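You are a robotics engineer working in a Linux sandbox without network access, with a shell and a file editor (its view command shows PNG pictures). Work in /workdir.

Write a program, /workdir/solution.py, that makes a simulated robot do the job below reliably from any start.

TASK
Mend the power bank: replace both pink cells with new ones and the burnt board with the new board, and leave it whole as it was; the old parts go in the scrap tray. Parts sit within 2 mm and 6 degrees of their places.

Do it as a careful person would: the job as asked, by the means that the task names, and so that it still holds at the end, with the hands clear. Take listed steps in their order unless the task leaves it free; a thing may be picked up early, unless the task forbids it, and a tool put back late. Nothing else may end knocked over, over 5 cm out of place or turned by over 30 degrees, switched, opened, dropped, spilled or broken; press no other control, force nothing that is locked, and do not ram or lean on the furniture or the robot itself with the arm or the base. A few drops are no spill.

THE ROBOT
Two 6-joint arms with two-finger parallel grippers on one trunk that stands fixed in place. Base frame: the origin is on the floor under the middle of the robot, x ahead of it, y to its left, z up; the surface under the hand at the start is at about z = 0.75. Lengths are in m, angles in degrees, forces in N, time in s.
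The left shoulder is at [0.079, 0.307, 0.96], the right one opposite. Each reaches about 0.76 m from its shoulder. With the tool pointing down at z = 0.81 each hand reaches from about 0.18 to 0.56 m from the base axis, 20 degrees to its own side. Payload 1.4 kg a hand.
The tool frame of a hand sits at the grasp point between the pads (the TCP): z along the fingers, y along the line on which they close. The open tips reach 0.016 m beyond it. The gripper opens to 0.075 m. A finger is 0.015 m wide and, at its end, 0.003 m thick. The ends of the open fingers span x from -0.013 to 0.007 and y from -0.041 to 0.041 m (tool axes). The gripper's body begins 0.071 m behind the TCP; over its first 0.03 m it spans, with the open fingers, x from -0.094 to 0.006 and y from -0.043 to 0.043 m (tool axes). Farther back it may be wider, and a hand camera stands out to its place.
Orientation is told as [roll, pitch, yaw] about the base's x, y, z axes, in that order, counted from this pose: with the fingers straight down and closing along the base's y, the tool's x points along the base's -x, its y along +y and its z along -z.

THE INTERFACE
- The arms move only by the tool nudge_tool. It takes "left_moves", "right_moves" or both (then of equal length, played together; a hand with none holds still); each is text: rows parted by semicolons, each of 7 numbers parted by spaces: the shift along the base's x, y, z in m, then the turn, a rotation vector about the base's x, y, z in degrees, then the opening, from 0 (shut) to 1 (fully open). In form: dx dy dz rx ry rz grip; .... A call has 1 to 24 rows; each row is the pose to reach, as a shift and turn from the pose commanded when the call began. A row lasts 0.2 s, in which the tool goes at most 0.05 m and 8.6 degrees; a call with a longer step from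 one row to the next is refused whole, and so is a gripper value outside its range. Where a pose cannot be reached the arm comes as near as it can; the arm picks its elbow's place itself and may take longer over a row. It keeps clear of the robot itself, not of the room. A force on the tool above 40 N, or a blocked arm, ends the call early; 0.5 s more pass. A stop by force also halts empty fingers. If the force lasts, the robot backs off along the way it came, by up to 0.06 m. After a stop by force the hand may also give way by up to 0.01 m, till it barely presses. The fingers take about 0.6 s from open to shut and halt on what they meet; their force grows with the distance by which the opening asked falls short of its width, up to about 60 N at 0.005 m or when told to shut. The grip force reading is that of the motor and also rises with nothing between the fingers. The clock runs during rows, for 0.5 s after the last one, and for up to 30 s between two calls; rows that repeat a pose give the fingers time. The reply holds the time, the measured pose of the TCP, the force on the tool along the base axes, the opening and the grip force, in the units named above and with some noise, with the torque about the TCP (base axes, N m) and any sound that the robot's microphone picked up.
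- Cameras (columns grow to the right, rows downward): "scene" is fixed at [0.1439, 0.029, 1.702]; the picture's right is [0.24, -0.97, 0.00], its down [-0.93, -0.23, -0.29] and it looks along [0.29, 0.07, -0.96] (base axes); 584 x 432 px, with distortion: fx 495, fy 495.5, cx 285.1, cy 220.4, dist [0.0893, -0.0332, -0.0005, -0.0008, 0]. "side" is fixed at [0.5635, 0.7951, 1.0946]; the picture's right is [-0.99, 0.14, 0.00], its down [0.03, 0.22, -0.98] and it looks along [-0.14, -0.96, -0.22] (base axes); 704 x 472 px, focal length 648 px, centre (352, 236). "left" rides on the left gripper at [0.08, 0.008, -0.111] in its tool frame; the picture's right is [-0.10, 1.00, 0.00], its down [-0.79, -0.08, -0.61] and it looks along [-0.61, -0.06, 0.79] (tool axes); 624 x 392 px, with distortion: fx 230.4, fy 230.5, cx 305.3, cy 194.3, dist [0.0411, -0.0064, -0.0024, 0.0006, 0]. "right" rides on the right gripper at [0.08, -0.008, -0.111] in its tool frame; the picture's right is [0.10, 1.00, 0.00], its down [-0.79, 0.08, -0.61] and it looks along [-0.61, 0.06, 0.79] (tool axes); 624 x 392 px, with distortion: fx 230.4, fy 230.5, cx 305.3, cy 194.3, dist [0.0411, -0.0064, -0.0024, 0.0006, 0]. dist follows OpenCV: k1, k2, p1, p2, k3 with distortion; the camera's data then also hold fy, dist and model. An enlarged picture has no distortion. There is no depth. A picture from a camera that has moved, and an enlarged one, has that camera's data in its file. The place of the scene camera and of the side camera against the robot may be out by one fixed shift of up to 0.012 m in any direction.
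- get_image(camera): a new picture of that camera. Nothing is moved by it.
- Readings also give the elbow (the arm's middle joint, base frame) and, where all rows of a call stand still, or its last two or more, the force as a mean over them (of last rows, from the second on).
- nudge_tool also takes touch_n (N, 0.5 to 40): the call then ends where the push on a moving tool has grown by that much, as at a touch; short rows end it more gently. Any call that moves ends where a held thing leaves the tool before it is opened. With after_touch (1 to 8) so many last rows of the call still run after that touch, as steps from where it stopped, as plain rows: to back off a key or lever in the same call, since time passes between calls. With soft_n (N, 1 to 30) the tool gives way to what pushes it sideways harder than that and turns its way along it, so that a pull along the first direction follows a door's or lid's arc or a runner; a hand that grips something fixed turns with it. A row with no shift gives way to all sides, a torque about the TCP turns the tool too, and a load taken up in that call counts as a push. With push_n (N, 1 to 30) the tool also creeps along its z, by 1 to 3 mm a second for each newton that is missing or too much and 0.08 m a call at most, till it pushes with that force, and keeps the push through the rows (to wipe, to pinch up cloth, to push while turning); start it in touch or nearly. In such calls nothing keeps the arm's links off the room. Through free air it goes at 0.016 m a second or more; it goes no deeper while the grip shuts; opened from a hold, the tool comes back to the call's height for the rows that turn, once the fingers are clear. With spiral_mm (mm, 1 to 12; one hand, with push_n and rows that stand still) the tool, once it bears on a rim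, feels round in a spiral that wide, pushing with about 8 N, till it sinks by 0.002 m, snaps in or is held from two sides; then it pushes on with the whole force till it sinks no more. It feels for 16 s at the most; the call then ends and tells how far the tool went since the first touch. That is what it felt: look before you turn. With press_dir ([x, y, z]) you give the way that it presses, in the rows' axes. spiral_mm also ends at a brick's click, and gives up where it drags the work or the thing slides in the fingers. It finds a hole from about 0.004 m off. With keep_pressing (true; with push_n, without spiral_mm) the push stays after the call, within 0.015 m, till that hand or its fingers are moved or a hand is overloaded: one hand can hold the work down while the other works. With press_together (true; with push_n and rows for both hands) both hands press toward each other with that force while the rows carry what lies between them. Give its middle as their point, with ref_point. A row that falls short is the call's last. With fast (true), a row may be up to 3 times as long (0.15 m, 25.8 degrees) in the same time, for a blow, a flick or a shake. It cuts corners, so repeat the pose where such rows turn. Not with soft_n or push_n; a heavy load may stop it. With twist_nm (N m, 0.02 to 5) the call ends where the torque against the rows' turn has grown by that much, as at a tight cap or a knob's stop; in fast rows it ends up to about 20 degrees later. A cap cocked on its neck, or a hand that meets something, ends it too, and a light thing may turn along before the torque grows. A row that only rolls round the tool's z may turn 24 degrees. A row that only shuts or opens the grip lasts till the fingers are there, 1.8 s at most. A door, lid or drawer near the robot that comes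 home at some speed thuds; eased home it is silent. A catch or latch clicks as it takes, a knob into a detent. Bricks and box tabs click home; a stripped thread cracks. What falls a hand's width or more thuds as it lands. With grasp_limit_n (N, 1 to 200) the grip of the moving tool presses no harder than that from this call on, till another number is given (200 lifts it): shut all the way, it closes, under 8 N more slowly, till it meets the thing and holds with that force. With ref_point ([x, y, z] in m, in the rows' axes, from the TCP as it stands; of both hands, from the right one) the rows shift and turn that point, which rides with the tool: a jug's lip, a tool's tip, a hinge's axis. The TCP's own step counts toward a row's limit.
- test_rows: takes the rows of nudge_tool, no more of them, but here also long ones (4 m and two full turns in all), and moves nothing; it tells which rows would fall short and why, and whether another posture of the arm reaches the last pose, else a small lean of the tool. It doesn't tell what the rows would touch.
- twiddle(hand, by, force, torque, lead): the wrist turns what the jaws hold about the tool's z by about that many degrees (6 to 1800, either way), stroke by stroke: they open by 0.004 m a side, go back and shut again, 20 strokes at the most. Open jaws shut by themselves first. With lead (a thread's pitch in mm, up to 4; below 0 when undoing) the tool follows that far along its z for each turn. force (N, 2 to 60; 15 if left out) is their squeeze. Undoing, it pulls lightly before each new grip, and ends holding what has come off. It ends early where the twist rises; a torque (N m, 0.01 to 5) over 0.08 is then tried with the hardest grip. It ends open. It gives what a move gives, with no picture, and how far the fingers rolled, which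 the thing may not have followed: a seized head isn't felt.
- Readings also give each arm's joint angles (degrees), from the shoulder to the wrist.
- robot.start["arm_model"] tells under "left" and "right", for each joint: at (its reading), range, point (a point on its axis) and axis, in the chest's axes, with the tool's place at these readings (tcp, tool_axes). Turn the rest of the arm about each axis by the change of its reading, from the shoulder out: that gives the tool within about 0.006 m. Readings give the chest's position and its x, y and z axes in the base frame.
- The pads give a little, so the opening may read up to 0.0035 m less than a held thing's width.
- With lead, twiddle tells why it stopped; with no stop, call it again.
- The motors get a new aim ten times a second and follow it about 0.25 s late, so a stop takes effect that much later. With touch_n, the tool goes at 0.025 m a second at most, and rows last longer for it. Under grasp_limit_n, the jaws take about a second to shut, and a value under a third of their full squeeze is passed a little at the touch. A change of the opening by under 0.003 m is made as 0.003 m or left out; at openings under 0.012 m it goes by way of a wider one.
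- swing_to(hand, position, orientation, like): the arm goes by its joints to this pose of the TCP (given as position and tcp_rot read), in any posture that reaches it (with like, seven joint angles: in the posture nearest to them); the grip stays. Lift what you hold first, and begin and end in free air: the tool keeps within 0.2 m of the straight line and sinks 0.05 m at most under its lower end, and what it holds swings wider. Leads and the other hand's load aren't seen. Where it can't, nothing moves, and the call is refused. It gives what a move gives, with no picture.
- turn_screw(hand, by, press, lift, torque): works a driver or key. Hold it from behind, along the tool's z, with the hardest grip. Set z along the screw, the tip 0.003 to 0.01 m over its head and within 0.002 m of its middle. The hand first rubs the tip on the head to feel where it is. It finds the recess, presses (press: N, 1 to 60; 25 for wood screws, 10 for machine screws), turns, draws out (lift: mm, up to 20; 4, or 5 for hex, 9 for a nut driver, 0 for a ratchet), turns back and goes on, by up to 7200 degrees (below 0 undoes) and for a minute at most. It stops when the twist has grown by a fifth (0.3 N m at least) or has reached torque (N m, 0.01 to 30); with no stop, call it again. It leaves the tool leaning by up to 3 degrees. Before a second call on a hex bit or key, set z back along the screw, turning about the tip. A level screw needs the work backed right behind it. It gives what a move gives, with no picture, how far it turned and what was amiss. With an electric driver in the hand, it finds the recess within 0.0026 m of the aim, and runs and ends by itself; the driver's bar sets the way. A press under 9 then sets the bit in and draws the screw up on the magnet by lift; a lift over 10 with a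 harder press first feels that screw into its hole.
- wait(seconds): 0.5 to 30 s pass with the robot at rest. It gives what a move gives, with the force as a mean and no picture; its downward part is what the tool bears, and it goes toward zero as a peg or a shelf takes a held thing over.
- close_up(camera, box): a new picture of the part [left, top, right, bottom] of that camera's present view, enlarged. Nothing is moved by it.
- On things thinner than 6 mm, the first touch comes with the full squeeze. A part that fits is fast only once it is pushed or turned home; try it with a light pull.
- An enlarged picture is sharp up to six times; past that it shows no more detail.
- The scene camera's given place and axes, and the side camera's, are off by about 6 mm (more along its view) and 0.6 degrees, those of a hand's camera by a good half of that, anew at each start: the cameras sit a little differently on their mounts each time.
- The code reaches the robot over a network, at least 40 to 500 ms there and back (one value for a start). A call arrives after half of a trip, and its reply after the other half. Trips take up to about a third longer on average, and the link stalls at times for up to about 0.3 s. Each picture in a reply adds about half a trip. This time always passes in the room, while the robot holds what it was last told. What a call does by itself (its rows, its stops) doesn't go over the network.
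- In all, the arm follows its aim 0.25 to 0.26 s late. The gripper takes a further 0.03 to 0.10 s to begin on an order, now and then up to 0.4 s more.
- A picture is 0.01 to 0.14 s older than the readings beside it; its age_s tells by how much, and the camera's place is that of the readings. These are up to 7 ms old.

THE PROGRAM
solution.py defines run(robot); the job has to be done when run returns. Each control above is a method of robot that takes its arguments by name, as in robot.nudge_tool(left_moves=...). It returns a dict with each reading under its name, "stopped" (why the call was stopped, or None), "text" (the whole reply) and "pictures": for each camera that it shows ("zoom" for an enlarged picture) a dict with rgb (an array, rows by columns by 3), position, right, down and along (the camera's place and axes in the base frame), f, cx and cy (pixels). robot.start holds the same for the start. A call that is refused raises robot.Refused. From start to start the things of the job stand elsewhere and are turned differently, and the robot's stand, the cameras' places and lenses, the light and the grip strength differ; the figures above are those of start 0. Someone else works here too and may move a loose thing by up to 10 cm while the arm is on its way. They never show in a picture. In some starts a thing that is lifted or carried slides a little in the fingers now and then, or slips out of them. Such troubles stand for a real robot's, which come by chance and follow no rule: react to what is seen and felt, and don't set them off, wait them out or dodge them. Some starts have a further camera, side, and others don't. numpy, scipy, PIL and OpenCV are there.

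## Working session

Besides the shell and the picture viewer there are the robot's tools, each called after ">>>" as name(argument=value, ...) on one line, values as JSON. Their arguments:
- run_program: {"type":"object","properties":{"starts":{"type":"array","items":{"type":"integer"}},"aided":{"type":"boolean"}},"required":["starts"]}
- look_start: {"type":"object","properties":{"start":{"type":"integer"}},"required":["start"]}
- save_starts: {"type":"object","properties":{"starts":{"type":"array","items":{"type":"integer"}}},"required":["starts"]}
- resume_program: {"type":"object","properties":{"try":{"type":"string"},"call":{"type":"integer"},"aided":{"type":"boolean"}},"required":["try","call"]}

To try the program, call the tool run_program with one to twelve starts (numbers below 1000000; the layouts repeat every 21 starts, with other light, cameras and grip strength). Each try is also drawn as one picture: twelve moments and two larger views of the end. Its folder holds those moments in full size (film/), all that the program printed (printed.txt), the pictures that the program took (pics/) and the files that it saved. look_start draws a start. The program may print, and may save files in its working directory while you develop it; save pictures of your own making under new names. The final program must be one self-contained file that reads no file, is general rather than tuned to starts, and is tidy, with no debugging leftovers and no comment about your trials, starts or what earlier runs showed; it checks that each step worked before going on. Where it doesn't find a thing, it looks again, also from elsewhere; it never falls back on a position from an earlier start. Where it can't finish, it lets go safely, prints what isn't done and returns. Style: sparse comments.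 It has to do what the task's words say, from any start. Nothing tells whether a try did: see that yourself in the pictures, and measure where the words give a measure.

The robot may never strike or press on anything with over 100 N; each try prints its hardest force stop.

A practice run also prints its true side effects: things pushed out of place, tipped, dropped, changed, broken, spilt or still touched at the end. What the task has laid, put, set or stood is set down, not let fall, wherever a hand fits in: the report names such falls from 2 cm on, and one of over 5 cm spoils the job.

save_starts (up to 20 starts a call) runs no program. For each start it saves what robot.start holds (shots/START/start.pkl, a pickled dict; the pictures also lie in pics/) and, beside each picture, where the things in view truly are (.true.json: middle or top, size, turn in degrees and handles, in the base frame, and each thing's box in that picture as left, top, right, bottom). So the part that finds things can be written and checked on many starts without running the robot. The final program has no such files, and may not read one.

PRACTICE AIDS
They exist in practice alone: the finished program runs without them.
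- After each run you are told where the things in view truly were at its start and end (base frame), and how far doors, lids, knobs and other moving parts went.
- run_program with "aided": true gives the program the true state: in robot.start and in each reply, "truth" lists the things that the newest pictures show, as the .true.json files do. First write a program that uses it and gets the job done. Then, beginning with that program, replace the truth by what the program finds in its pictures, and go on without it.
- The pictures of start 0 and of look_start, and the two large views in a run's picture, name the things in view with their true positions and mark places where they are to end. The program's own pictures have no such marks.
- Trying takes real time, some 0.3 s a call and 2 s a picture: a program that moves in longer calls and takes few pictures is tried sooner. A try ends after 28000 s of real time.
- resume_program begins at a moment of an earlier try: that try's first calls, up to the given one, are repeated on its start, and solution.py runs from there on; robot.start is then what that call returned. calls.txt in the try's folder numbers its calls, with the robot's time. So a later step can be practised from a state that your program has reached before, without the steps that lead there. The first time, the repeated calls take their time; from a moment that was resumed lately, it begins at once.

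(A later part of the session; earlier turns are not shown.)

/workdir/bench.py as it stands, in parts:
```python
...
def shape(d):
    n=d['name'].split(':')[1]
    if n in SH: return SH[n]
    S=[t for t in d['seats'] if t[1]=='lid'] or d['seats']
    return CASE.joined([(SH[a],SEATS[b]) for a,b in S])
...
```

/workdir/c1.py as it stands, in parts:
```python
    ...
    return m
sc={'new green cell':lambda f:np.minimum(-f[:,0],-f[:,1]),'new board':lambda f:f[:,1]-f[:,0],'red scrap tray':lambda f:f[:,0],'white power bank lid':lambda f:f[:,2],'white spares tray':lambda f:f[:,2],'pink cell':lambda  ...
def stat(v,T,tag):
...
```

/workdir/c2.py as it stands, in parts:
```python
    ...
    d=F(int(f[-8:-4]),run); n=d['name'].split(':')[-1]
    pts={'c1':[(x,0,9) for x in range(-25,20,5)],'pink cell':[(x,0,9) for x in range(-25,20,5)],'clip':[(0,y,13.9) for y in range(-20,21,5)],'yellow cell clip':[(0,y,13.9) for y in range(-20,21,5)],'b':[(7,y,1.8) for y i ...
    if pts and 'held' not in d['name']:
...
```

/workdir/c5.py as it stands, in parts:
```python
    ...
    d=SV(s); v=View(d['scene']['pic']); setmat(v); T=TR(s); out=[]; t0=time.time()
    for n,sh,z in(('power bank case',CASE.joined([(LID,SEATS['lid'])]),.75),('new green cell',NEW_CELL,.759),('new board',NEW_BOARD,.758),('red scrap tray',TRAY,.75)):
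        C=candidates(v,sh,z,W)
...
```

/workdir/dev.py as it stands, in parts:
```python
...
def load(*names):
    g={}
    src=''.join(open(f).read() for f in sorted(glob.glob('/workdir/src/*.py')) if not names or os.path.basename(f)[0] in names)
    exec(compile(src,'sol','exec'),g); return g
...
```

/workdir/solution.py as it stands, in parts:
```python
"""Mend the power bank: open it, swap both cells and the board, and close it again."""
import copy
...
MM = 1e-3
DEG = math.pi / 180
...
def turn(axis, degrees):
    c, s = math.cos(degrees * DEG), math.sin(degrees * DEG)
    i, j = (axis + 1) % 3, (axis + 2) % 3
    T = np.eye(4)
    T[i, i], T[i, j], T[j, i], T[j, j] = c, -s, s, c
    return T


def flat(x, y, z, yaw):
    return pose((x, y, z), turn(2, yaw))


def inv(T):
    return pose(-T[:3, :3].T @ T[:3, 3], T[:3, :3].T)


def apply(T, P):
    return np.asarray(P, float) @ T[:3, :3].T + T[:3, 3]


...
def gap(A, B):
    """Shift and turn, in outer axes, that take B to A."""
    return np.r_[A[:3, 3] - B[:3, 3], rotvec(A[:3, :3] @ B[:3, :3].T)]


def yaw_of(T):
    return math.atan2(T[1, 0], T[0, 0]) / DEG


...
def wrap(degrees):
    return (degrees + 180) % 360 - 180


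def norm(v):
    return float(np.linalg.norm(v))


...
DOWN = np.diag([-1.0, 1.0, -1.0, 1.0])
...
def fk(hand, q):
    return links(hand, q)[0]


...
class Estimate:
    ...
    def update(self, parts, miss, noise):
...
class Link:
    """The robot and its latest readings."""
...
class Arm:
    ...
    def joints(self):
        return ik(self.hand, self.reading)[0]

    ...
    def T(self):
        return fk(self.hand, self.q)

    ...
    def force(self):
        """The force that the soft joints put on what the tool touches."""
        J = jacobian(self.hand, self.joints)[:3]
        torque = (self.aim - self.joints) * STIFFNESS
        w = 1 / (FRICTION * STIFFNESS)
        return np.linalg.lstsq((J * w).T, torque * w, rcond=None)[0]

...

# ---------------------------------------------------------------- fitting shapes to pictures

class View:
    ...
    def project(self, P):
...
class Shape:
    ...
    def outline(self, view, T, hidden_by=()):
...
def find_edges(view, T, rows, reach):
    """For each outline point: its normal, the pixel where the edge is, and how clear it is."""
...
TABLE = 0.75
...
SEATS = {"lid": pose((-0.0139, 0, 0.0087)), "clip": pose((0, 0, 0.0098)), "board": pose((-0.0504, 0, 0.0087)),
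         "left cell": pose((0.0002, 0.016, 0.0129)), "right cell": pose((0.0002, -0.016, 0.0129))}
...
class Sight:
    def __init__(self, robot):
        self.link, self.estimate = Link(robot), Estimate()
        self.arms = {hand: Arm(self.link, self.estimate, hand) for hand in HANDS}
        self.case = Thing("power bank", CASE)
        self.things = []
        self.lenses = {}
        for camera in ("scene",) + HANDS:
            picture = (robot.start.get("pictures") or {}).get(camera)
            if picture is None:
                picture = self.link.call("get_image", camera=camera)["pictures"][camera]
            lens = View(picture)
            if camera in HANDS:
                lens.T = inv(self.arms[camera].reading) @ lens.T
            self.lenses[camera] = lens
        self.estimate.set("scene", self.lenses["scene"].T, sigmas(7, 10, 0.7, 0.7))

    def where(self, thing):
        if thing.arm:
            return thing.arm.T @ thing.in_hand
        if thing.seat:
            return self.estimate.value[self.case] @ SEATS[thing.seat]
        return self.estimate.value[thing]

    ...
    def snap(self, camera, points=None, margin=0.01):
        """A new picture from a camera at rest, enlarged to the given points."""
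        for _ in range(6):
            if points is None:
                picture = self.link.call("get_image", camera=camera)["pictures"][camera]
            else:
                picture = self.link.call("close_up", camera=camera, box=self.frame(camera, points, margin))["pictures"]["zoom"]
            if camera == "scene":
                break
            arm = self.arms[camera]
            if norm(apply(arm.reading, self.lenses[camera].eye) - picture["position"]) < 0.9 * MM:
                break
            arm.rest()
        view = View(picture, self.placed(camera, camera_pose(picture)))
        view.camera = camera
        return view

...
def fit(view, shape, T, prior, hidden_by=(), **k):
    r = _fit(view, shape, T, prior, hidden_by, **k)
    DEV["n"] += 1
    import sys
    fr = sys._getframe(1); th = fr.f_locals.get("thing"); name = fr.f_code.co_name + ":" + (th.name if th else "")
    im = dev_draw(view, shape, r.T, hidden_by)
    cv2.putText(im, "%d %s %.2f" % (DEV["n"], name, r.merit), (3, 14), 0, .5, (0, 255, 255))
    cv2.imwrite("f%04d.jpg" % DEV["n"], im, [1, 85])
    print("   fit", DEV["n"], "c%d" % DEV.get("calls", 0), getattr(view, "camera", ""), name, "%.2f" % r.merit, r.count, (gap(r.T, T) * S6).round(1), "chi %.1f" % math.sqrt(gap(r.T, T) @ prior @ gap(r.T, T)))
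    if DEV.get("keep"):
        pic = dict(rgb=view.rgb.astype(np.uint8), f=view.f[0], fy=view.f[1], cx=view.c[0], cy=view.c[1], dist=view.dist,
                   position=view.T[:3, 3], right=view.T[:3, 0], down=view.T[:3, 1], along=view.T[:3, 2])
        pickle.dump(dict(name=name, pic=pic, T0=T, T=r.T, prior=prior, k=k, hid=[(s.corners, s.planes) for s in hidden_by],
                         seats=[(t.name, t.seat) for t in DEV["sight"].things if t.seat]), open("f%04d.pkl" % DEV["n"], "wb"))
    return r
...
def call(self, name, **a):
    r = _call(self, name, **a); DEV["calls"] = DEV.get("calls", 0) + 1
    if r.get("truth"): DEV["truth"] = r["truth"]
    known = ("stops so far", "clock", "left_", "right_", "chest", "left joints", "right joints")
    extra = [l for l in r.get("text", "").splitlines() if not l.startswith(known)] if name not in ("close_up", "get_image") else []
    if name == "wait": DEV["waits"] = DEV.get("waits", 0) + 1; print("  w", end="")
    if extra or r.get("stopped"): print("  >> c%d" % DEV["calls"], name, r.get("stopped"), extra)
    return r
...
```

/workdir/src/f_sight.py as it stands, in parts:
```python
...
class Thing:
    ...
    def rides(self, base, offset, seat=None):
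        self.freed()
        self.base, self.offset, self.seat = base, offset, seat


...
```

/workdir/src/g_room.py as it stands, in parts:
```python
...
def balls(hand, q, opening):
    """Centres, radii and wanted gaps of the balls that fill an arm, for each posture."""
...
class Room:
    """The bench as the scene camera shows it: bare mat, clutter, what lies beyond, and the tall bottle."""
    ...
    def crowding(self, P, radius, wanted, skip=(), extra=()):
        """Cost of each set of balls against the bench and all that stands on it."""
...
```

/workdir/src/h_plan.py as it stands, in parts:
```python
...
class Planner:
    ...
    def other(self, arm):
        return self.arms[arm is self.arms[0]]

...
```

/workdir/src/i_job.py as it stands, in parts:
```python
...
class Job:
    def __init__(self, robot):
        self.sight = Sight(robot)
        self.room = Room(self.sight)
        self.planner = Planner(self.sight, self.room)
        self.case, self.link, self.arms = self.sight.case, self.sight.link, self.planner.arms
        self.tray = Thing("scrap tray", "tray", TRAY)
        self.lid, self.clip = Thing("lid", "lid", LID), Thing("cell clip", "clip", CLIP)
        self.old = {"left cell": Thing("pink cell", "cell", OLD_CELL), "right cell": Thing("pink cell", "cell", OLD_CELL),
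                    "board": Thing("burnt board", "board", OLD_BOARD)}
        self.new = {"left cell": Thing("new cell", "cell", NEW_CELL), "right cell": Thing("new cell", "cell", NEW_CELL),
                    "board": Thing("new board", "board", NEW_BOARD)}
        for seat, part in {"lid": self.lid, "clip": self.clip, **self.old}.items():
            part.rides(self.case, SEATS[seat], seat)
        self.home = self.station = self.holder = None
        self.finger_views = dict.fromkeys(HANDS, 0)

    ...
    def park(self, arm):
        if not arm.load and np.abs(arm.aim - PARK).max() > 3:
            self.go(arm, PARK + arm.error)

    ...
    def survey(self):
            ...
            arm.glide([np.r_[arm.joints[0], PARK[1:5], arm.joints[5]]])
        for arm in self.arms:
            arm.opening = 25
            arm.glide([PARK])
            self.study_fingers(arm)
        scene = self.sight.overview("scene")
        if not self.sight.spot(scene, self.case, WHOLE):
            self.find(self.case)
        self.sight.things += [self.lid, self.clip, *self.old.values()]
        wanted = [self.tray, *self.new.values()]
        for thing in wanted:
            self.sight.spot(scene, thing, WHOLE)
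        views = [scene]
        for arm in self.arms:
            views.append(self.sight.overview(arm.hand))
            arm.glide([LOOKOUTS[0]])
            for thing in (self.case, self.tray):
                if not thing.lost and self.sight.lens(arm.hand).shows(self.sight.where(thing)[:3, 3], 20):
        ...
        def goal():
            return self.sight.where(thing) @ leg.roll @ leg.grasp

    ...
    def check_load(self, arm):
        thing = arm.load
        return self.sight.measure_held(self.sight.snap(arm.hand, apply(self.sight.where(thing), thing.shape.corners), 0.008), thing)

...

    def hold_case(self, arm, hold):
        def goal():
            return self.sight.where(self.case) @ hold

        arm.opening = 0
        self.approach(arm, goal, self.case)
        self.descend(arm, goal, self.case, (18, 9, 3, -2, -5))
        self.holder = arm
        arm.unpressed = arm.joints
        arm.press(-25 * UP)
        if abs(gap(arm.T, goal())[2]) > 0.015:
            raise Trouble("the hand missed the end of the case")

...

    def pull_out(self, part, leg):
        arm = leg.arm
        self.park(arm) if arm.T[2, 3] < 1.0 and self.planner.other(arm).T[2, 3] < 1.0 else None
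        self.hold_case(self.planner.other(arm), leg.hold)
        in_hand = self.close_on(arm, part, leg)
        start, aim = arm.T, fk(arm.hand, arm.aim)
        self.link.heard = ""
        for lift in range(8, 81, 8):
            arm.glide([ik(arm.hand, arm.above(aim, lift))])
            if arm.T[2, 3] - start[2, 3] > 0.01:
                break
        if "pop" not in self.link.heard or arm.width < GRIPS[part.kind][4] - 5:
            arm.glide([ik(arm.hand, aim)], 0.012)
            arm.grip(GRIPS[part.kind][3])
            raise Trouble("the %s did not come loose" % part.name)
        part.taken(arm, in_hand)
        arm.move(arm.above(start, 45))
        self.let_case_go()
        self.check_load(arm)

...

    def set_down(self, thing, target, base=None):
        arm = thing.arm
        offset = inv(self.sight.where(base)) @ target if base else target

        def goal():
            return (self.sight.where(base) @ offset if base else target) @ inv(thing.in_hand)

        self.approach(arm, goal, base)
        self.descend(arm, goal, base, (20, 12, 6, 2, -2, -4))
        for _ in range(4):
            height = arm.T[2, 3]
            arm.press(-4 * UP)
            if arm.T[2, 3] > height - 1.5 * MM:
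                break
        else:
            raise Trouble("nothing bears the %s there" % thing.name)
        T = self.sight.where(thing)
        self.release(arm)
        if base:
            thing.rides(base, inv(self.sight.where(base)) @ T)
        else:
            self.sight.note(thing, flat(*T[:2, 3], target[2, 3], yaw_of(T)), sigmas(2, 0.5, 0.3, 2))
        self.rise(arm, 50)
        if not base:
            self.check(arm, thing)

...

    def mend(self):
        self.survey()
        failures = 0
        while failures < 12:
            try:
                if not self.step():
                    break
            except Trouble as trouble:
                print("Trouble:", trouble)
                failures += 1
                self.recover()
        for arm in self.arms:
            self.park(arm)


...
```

View /workdir/v/a.png

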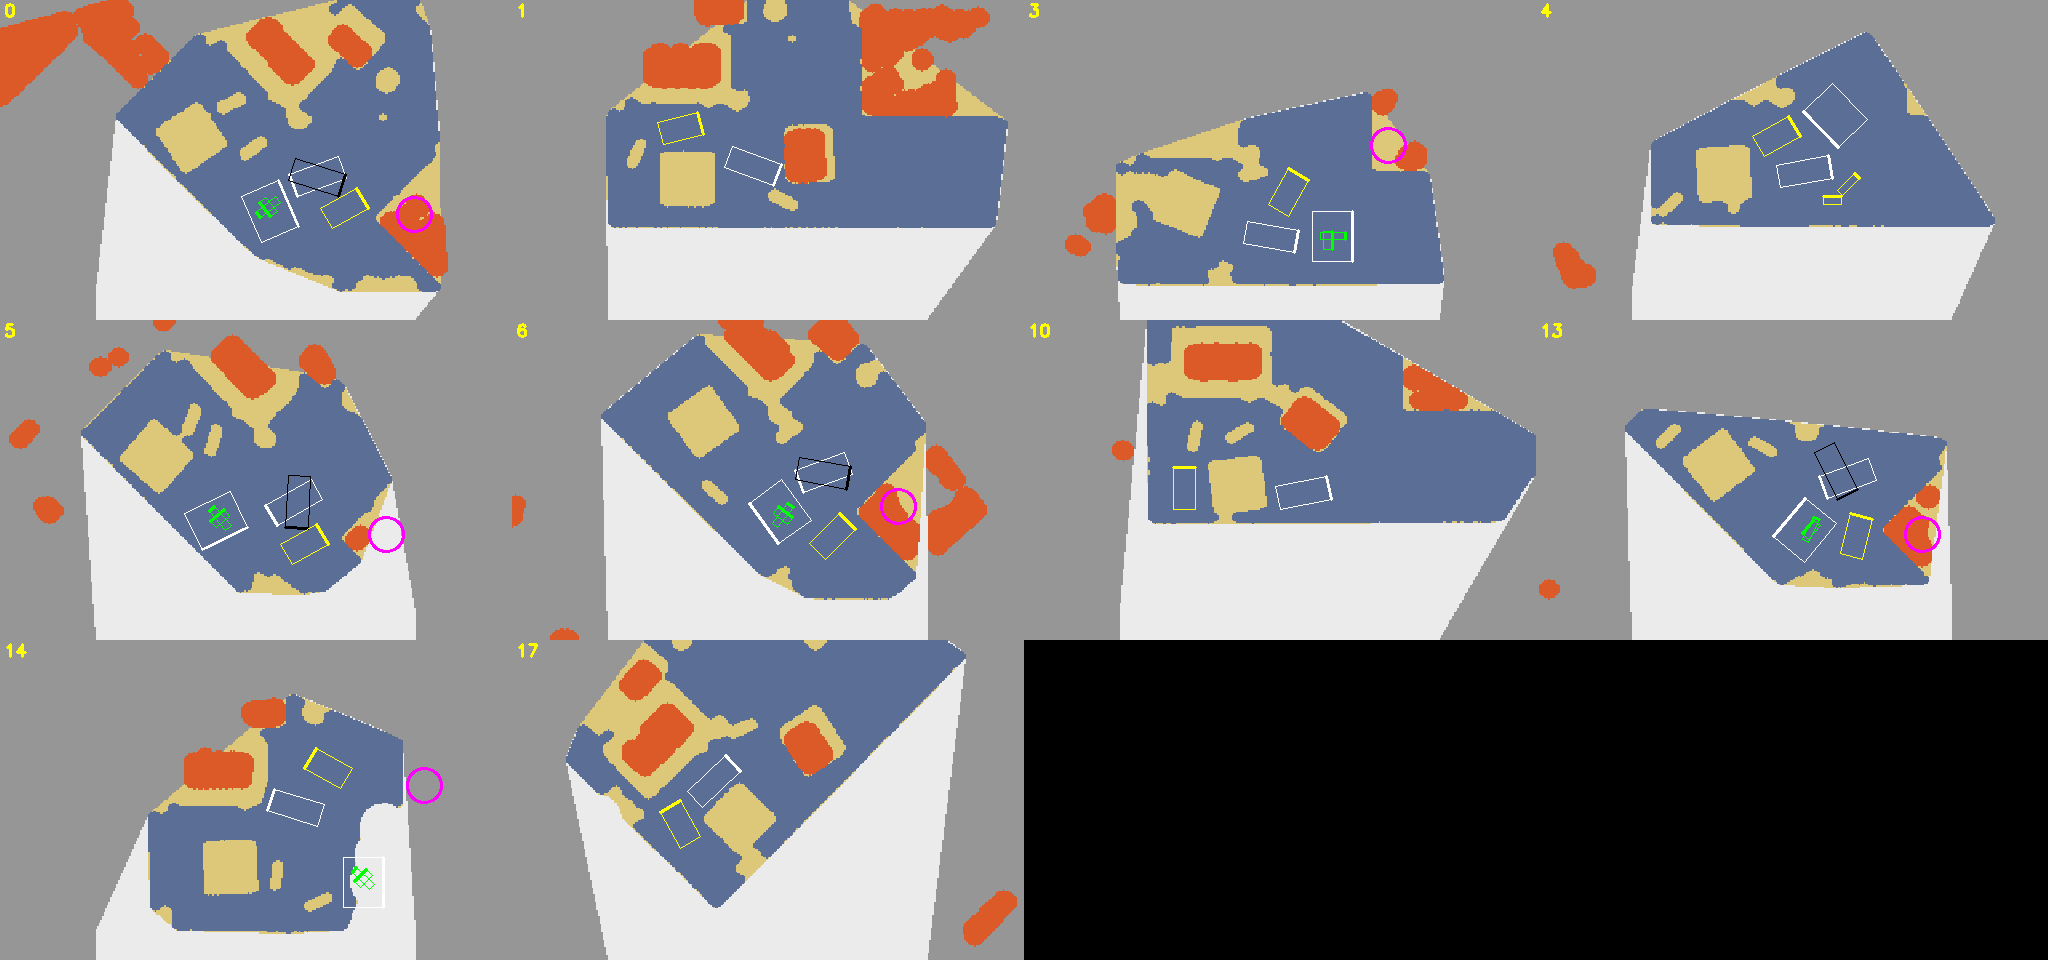

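```bash
cd /workdir && python3 - <<'E'
s=open('src/i_job.py').read()
s=s.replace('''            part.rides(self.case, SEATS[seat], seat)
        self.home''','''            part.rides(self.case, SEATS[seat], seat)
            self.sight.things.append(part)
        self.home''').replace('''        self.sight.things += [self.lid, self.clip, *self.old.values()]
''','')
s=s.replace('''        self.park(arm) if arm.T[2, 3] < 1.0 and self.planner.other(arm).T[2, 3] < 1.0 else None
''','')
s=s.replace('''    def mend(self):
        self.survey()
        failures''','''    def mend(self):
        self.survey()
        self.work()

    def work(self):
        failures''')
open('src/i_job.py','w').write(s)
E
cat > devhook.py <<'E'


# ======== DEV ONLY
import pickle, os, time, sys, io, traceback
np.set_printoptions(precision=1, suppress=True, linewidth=170)
S6 = np.array([1e3] * 3 + [1 / DEG] * 3)
DEV = {"n": 0, "calls": 0, "pics": 0, "log": None, "t0": time.time()}
def L(*a):
    if DEV["log"] is None: DEV["log"] = open("log.txt", "w", 1)
    DEV["log"].write(" ".join(" ".join(str(x).split()) if isinstance(x, np.ndarray) else str(x) for x in a) + "\n")
def dev_draw(view, shape, T, hid):
    im = (255 * (np.clip(view.rgb[:, :, ::-1], 0, 255) / 255) ** .65).astype(np.uint8).copy()
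    rows = shape.outline(view, T, hid)
    if len(rows):
        n, found, clear = find_edges(view, T, rows, 2.5)
        u = view.project(apply(T, rows[:, :3])); miss = np.abs((n * (found - u)).sum(1))
        for a, m, c in zip(u, miss, clear):
            cv2.circle(im, tuple(int(v) for v in np.round(a * 8)), 8, (0, 255, 0) if m < 1.3 and c > .3 else (255, 0, 255), -1, cv2.LINE_AA, 3)
    return im
class Pick(pickle.Pickler):
    def persistent_id(self, o):
        if o is DEV.get("robot"): return "robot"
        if isinstance(o, type) and globals().get(o.__name__) is o and o.__module__ == __name__: return o.__name__
        if isinstance(o, Shape):
            for k, v in globals().items():
                if v is o: return k
class Unpick(pickle.Unpickler):
    def persistent_load(self, k): return DEV.get("robot") if k == "robot" else globals()[k]
def dump(o, f):
    with open(f, "wb") as h: Pick(h).dump(o)
def undump(f): return Unpick(open(f, "rb")).load()
_fit = fit
def fit(view, shape, T, prior, hidden_by=(), reach=3 * MM, swing=3.0):
    r = _fit(view, shape, T, prior, hidden_by, reach, swing)
    if not DEV.get("robot"): return r
    DEV["n"] += 1
    fr = sys._getframe(1)
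    if fr.f_code.co_name.startswith("<"): fr = fr.f_back
    th = fr.f_locals.get("thing"); name = fr.f_code.co_name.replace("measure_", "").replace("measure", "m") + ":" + (th.name if th else "")
    im = dev_draw(view, shape, r.T, hidden_by)
    cv2.putText(im, "%d %s %.2f" % (DEV["n"], name, r.merit), (3, 14), 0, .5, (0, 255, 255))
    cv2.imwrite("f%04d.jpg" % DEV["n"], im, [1, 80])
    L("    f%d" % DEV["n"], view.camera[0], name, "%.2f" % r.merit, r.count, (gap(r.T, T) * S6).round(1))
    if DEV.get("keep"):
        v = copy.copy(view); v.smooth = {}; v.rgb = cv2.imencode(".png", view.rgb.astype(np.uint8))[1]
        dump(dict(name=name, v=v, T0=T, T=r.T, prior=prior, reach=reach, swing=swing, h=list(hidden_by), shape=th and th.shape,
                  seats=[(t.shape, t.seat) for t in DEV["job"].sight.things if t.seat]), "f%04d.pkl" % DEV["n"])
    return r
_call = Link.call
def call(self, name, **a):
    r = _call(self, name, **a); DEV["calls"] += 1; DEV["pics"] += name in ("close_up", "get_image")
    if r.get("truth"): DEV["truth"] = r["truth"]
    known = ("stops so far", "clock", "left_", "right_", "chest", "left joints", "right joints")
    extra = [l for l in r.get("text", "").splitlines() if not l.startswith(known)] if name not in ("close_up", "get_image") else []
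    if name == "wait": L("    wait")
    if extra or r.get("stopped"): L("  >> c%d" % DEV["calls"], name, r.get("stopped") or "", *extra)
    return r
Link.call = call
def true(name): return [t for t in DEV.get("truth") or [] if t["name"] == name]
NAMES = {"power bank": "power bank case", "lid": "white power bank lid", "cell clip": "yellow cell clip", "new cell": "new green cell", "scrap tray": "red scrap tray"}
def true_of(th):
    p = DEV["job"].sight.where(th)[:3, 3]; ts = true(NAMES.get(th.name, th.name))
    return min(ts, key=lambda t: norm(p - t["centre"])) if ts else None
def true_off(th, seat):
    c, t = true_of(DEV["job"].case), true_of(th)
    if not (c and t): return ""
    mid = (th.shape.low + th.shape.high) / 2 * (0, 0, 1)
    return "TRUE %s yaw %d tilt %d" % (((apply(inv(flat(*c["centre"][:2], TABLE, c["yaw"])), t["centre"]) - apply(SEATS[seat], mid)) * 1e3).round(0), wrap(t["yaw"] - c["yaw"]), t["tilt"])
def say(x):
    if isinstance(x, Thing): return x.name
    if isinstance(x, Arm): return x.hand
    if isinstance(x, Leg): return "[%s cost %.1f %s tilt %.0f roll %.0f %s %s %.0f]" % (x.arm.hand, x.cost, "AB"[int(x.grasp[0, 0] > 0)], np.degrees(np.arcsin(x.grasp[0, 2] * np.sign(x.grasp[0, 0]))), np.degrees(np.arctan2(x.roll[2, 1], x.roll[1, 1])), "last" if x.last else "mat", (x.target[:2, 3] * 1e3).round(), yaw_of(x.target))
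    return x if isinstance(x, str) else ""
def logged(cls, name):
    f = getattr(cls, name)
    def g(self, *a, **k):
        if DEV.get("robot"): L("%s c%d" % (name.upper(), DEV["calls"]), *map(say, a))
        try: return f(self, *a, **k)
        except Trouble as e:
            if not getattr(e, "told", 0): L("  !! c%d" % DEV["calls"], e); e.told = 1
            raise
    setattr(cls, name, g)
for n in ("find", "pick_up", "pull_out", "hold_case", "set_down", "put_in", "recover", "nudge_home"):
    if hasattr(Job, n): logged(Job, n)
def load_off(arm):
    s = DEV["job"].sight; th = arm.load
    if not th: return ""
    seat = min(SEATS, key=lambda k: norm(gap(s.where(s.case) @ SEATS[k], s.where(th))[:3]) + (th.kind not in k))
    g = gap(inv(s.where(s.case)) @ s.where(th), SEATS[seat]) * S6
    return g if norm(g[:3]) < 30 else "z %.1f" % ((s.where(th)[2, 3] - TABLE) * 1e3)
_press = Arm.press
def press(self, force, step=0.012):
    z = self.T; a = load_off(self); _press(self, force, step); L("  press %.0f" % -force[2], a, "->", load_off(self) if self.load else gap(self.T, z) * S6)
Arm.press = press
_grip = Arm.grip
def grip(self, o): _grip(self, o); L("  grip %.0f -> %.1f" % (o, self.width))
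Arm.grip = grip
_descend = Job.descend
def descend(self, arm, goal, *a, **k):
    _descend(self, arm, goal, *a, **k); G = goal(); e = gap(arm.T, G) * S6; R = turn(2, yaw_of(G @ DOWN))[:3, :3]
    L("  down", np.r_[e[:3] @ R, e[3:] @ R], "q", arm.joints.round(0), "F", arm.force)
Job.descend = descend
_way = Room.way
def way(self, arm, end):
    p = _way(self, arm, end)
    if DEV.get("robot"): L("  way", arm.hand, "cost %.1f" % self.crowding(*balls(arm.hand, p, arm.opening)).max(), "top %.0f" % ((fk(arm.hand, p)[:, 2, 3].max() - TABLE) * 1e3))
    return p
Room.way = way
_put = Job.put_in
def put_in(self, part, seat):
    try: _put(self, part, seat)
    finally: L("  ", true_off(part, seat))
Job.put_in = put_in
_step = Job.step
def save_state(job, f):
    job.link.now.pop("pictures", None); job.link.now.pop("truth", None)
    for v in job.sight.lenses.values(): v.rgb = None; v.smooth = {}
    dump(job, f)
def step(self):
    save_state(self, "s%04d.pkl" % DEV["calls"])
    if DEV.get("until") and DEV["until"](self): return False
    return _step(self)
Job.step = step
def report(job):
    for th in job.sight.things:
        if not th.lost:
            t = true_of(th); T = job.sight.where(th)
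            L("AT", th.name, th.seat or "", (T[:3, 3] * 1e3).round(), round(yaw_of(T)), *(("err", (T[:2, 3] - t["centre"][:2]) * 1e3, round(wrap(yaw_of(T) - t["yaw"]))) if t else ()))
    L("BOTTLE", None if job.room.bottle is None else job.room.bottle * 1e3)
    print("calls", DEV["calls"], "pics", DEV["pics"], "real %.0f cpu %.0f" % (time.time() - DEV["t0"], time.process_time()))
def run(robot):
    DEV["robot"] = robot; DEV["truth"] = robot.start.get("truth")
    try:
        if DEV.get("resume"):
            job = DEV["job"] = undump(DEV["resume"]); job.link.now.update(robot.start); DEV["calls"] = int(DEV["resume"][-8:-4]); job.work()
        else:
            job = DEV["job"] = Job(robot); job.mend()
    except Exception:
        L(traceback.format_exc()); print(traceback.format_exc()[-400:])
    report(job)
E
cat > build.sh <<'E'
#!/bin/sh
# build.sh final | dev ['python line']
cd /workdir
case $1 in
final) cat src/*.py > solution.py;;
dev) cat src/*.py devhook.py > solution.py; echo "$2" >> solution.py;;
esac
python3 -c "import ast;ast.parse(open('solution.py').read())"
python3 -m pyflakes solution.py 2>/dev/null | head
E
./build.sh dev 'DEV["keep"]=1; DEV["until"]=lambda j:True'
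```

```text
(no output)
```

>>> run_program(starts=[9], aided=true)

```text
start 9: the program ran to its end; ended at 47 s after 37 calls; force stops 0; side effects: none; picture: runs/031_start9/film.png
truly, at the start (base frame, m): power bank case middle [0.412, -0.057, 0.763], turned -92.0 degrees; new board middle [0.439, 0.094, 0.766], turned -70.0 degrees; new green cell middle [0.559, -0.13, 0.759], turned 34.0 degrees; new green cell middle [0.282, 0.107, 0.759], turned -116.0 degrees; white power bank lid middle [0.412, -0.043, 0.768], turned -92.0 degrees; burnt board middle [0.413, -0.006, 0.763], turned -92.0 degrees; scrap tray top [0.405, -0.215, 0.754], turned -90.0 degrees; red scrap tray middle [0.405, -0.215, 0.765], turned -90.0 degrees; white spares tray middle [0.414, 0.128, 0.756], turned -70.0 degrees; large water bottle middle [0.638, -0.371, 0.907], turned -50.0 degrees; blue bottle cap middle [0.638, -0.371, 1.061], turned -50.0 degrees; warmer switch middle [0.587, 0.064, 0.783], slid to -0.0 (shut 0.0, open 0.016)
truly, at the end (base frame, m): power bank case middle [0.412, -0.057, 0.763], turned -92.0 degrees; new board middle [0.439, 0.094, 0.766], turned -70.0 degrees; new green cell middle [0.559, -0.13, 0.759], turned 34.0 degrees; new green cell middle [0.282, 0.107, 0.759], turned -116.0 degrees; white power bank lid middle [0.412, -0.043, 0.768], turned -92.0 degrees; burnt board middle [0.413, -0.006, 0.763], turned -92.0 degrees; scrap tray top [0.405, -0.215, 0.754], turned -90.0 degrees; blue bottle cap middle [0.638, -0.371, 1.061], turned -50.0 degrees; red scrap tray middle [0.405, -0.215, 0.765], turned -90.0 degrees; antistatic brush middle [0.518, 0.499, 0.804], turned -86.0 degrees; clear beaker middle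 [0.595, 0.405, 0.853], turned -90.0 degrees; large water bottle middle [0.638, -0.371, 0.907], turned -50.0 degrees
truly, parts that move: warmer switch slides from 0 (shut) to 16 (open) mm: -0 at the start, -0 to -0 on the way, -0 at the end
calls 37 pics 20 real 36 cpu 10
```

```bash
cd /workdir && cat runs/031_start9/log.txt | head -100 && wc -l *.py && cat build.sh
```

```text
    f1 l see_fingers: 0.88 133 [ 0.8 -0.8 -1.9 -0.2 -0.4 0. ]
    f2 r see_fingers: 0.87 135 [-2.4 -1.1 3. 0.2 -0.4 0. ]
    f3 l see_fingers: 0.86 82 [ 0.8 0.5 -0.1 0. -0.4 0. ]
    f4 r see_fingers: 0.71 68 [-0.1 0.4 0.1 -0.2 -0.4 0.1]
    f5 s spot:power bank 0.90 261 [ 1.9 4. 10.4 -1. -0.2 -2.1]
    f6 s spot:power bank 0.23 88 [ 0.4 3.5 3.7 0.2 0.2 -2.2]
    f7 s spot:power bank 0.61 186 [ 1.9 5.9 9.8 0.6 -0.2 -2.2]
    f8 s spot:scrap tray 0.85 137 [ -3.4 -4.7 -15.4 0.5 1.5 -0.5]
    f9 s spot:scrap tray 0.85 137 [ -3.4 -4.7 -15.4 0.5 1.5 -0.5]
    f10 s spot:scrap tray 0.85 137 [ -3.4 -4.7 -15.4 0.5 1.5 -0.5]
    f11 s spot:new cell 0.90 104 [-0.3 3.6 18.1 -1.2 2. 3.4]
    f12 s spot:new cell 0.68 80 [ 0.8 1.7 12.8 -1.2 1.9 3.5]
    f13 s spot:new cell 0.68 80 [-7.2 -2.3 12.8 -1.2 1.9 3.5]
    f14 s spot:new cell 0.89 104 [ 2.5 0.4 11.6 -0.6 0.3 3.7]
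    f15 s spot:new cell 0.70 82 [ 3.8 -0.4 16.9 -1.4 0.7 4. ]
    f16 s spot:new cell 0.70 82 [ 7.7 7.6 16.5 -1.5 0.8 4.1]
    f17 s spot:new board 0.81 95 [ 1.8 -0.5 20.2 -6.9 -1.4 -0.1]
    f18 s spot:new board 0.29 53 [ -1.6 -1. -32.2 15.2 5.8 -0.2]
    f19 s spot:new board 0.48 90 [ 1.7 -0.4 19.8 1. 1.6 -0.2]
    wait
    wait
    wait
    wait
    f20 r m:scrap tray 0.35 53 [ 28.8 30.4 -12.2 1.9 0.8 -0.2]
    f21 r m:scrap tray 0.79 133 [22.2 44.7 2.3 1.4 -1.2 -0.4]
    wait
    wait
    wait
AT lid lid [409. -60. 759.] -93 err [ -3.4 -16.6] -1
AT cell clip clip [408. -73. 760.] -93
AT pink cell left cell [424. -74. 763.] -93
AT pink cell right cell [392. -73. 763.] -93
AT burnt board board [410. -23. 759.] -93 err [ -2.8 -17.1] -1
AT power bank  [408. -73. 750.] -93 err [ -4.1 -16.4] -1
AT scrap tray  [ 397. -234. 750.] 89 err [ -7.5 -19.4] 179
AT new cell  [ 554. -147. 765.] 33 err [ -4.8 -16.8] -1
AT new cell  [282. 91. 761.] -117 err [ -0.4 -15.8] -1
AT new board  [438. 77. 771.] -71 err [ -1.1 -17.1] -1
BOTTLE [ 628. -400. 750.]
    26 b2.py
    73 base.py
    24 bench.py
    22 c1.py
    14 c2.py
    13 c3.py
    10 c4.py
    17 c5.py
    68 dev.py
   140 devhook.py
    15 e.py
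    64 e_insert.py
    74 e_teardown.py
     8 fm.py
    17 mont.py
    55 off.py
    15 r1.py
     5 r2.py
    11 r3.py
    27 r4.py
     9 r5.py
     8 r6.py
    11 r7.py
    20 r8.py
  2074 solution.py
    20 sv.py
     8 t1.py
    17 t2.py
    39 t3.py
    30 t4.py
    29 t5.py
    20 t6.py
    16 t7.py
     8 t8.py
  3007 total
#!/bin/sh
# build.sh final | dev ['python line']
cd /workdir
case $1 in
final) cat src/*.py > solution.py;;
dev) cat src/*.py devhook.py > solution.py; echo "$2" >> solution.py;;
esac
python3 -c "import ast;ast.parse(open('solution.py').read())"
python3 -m pyflakes solution.py 2>/dev/null | head
```

```bash
cd /workdir && cat a_geom.py b_arm.py
```

```text
cat: a_geom.py: No such file or directory
cat: b_arm.py: No such file or directory
```

```bash
cd /workdir && cat c_vision.py d_shapes.py
```

```text
cat: c_vision.py: No such file or directory
cat: d_shapes.py: No such file or directory
```

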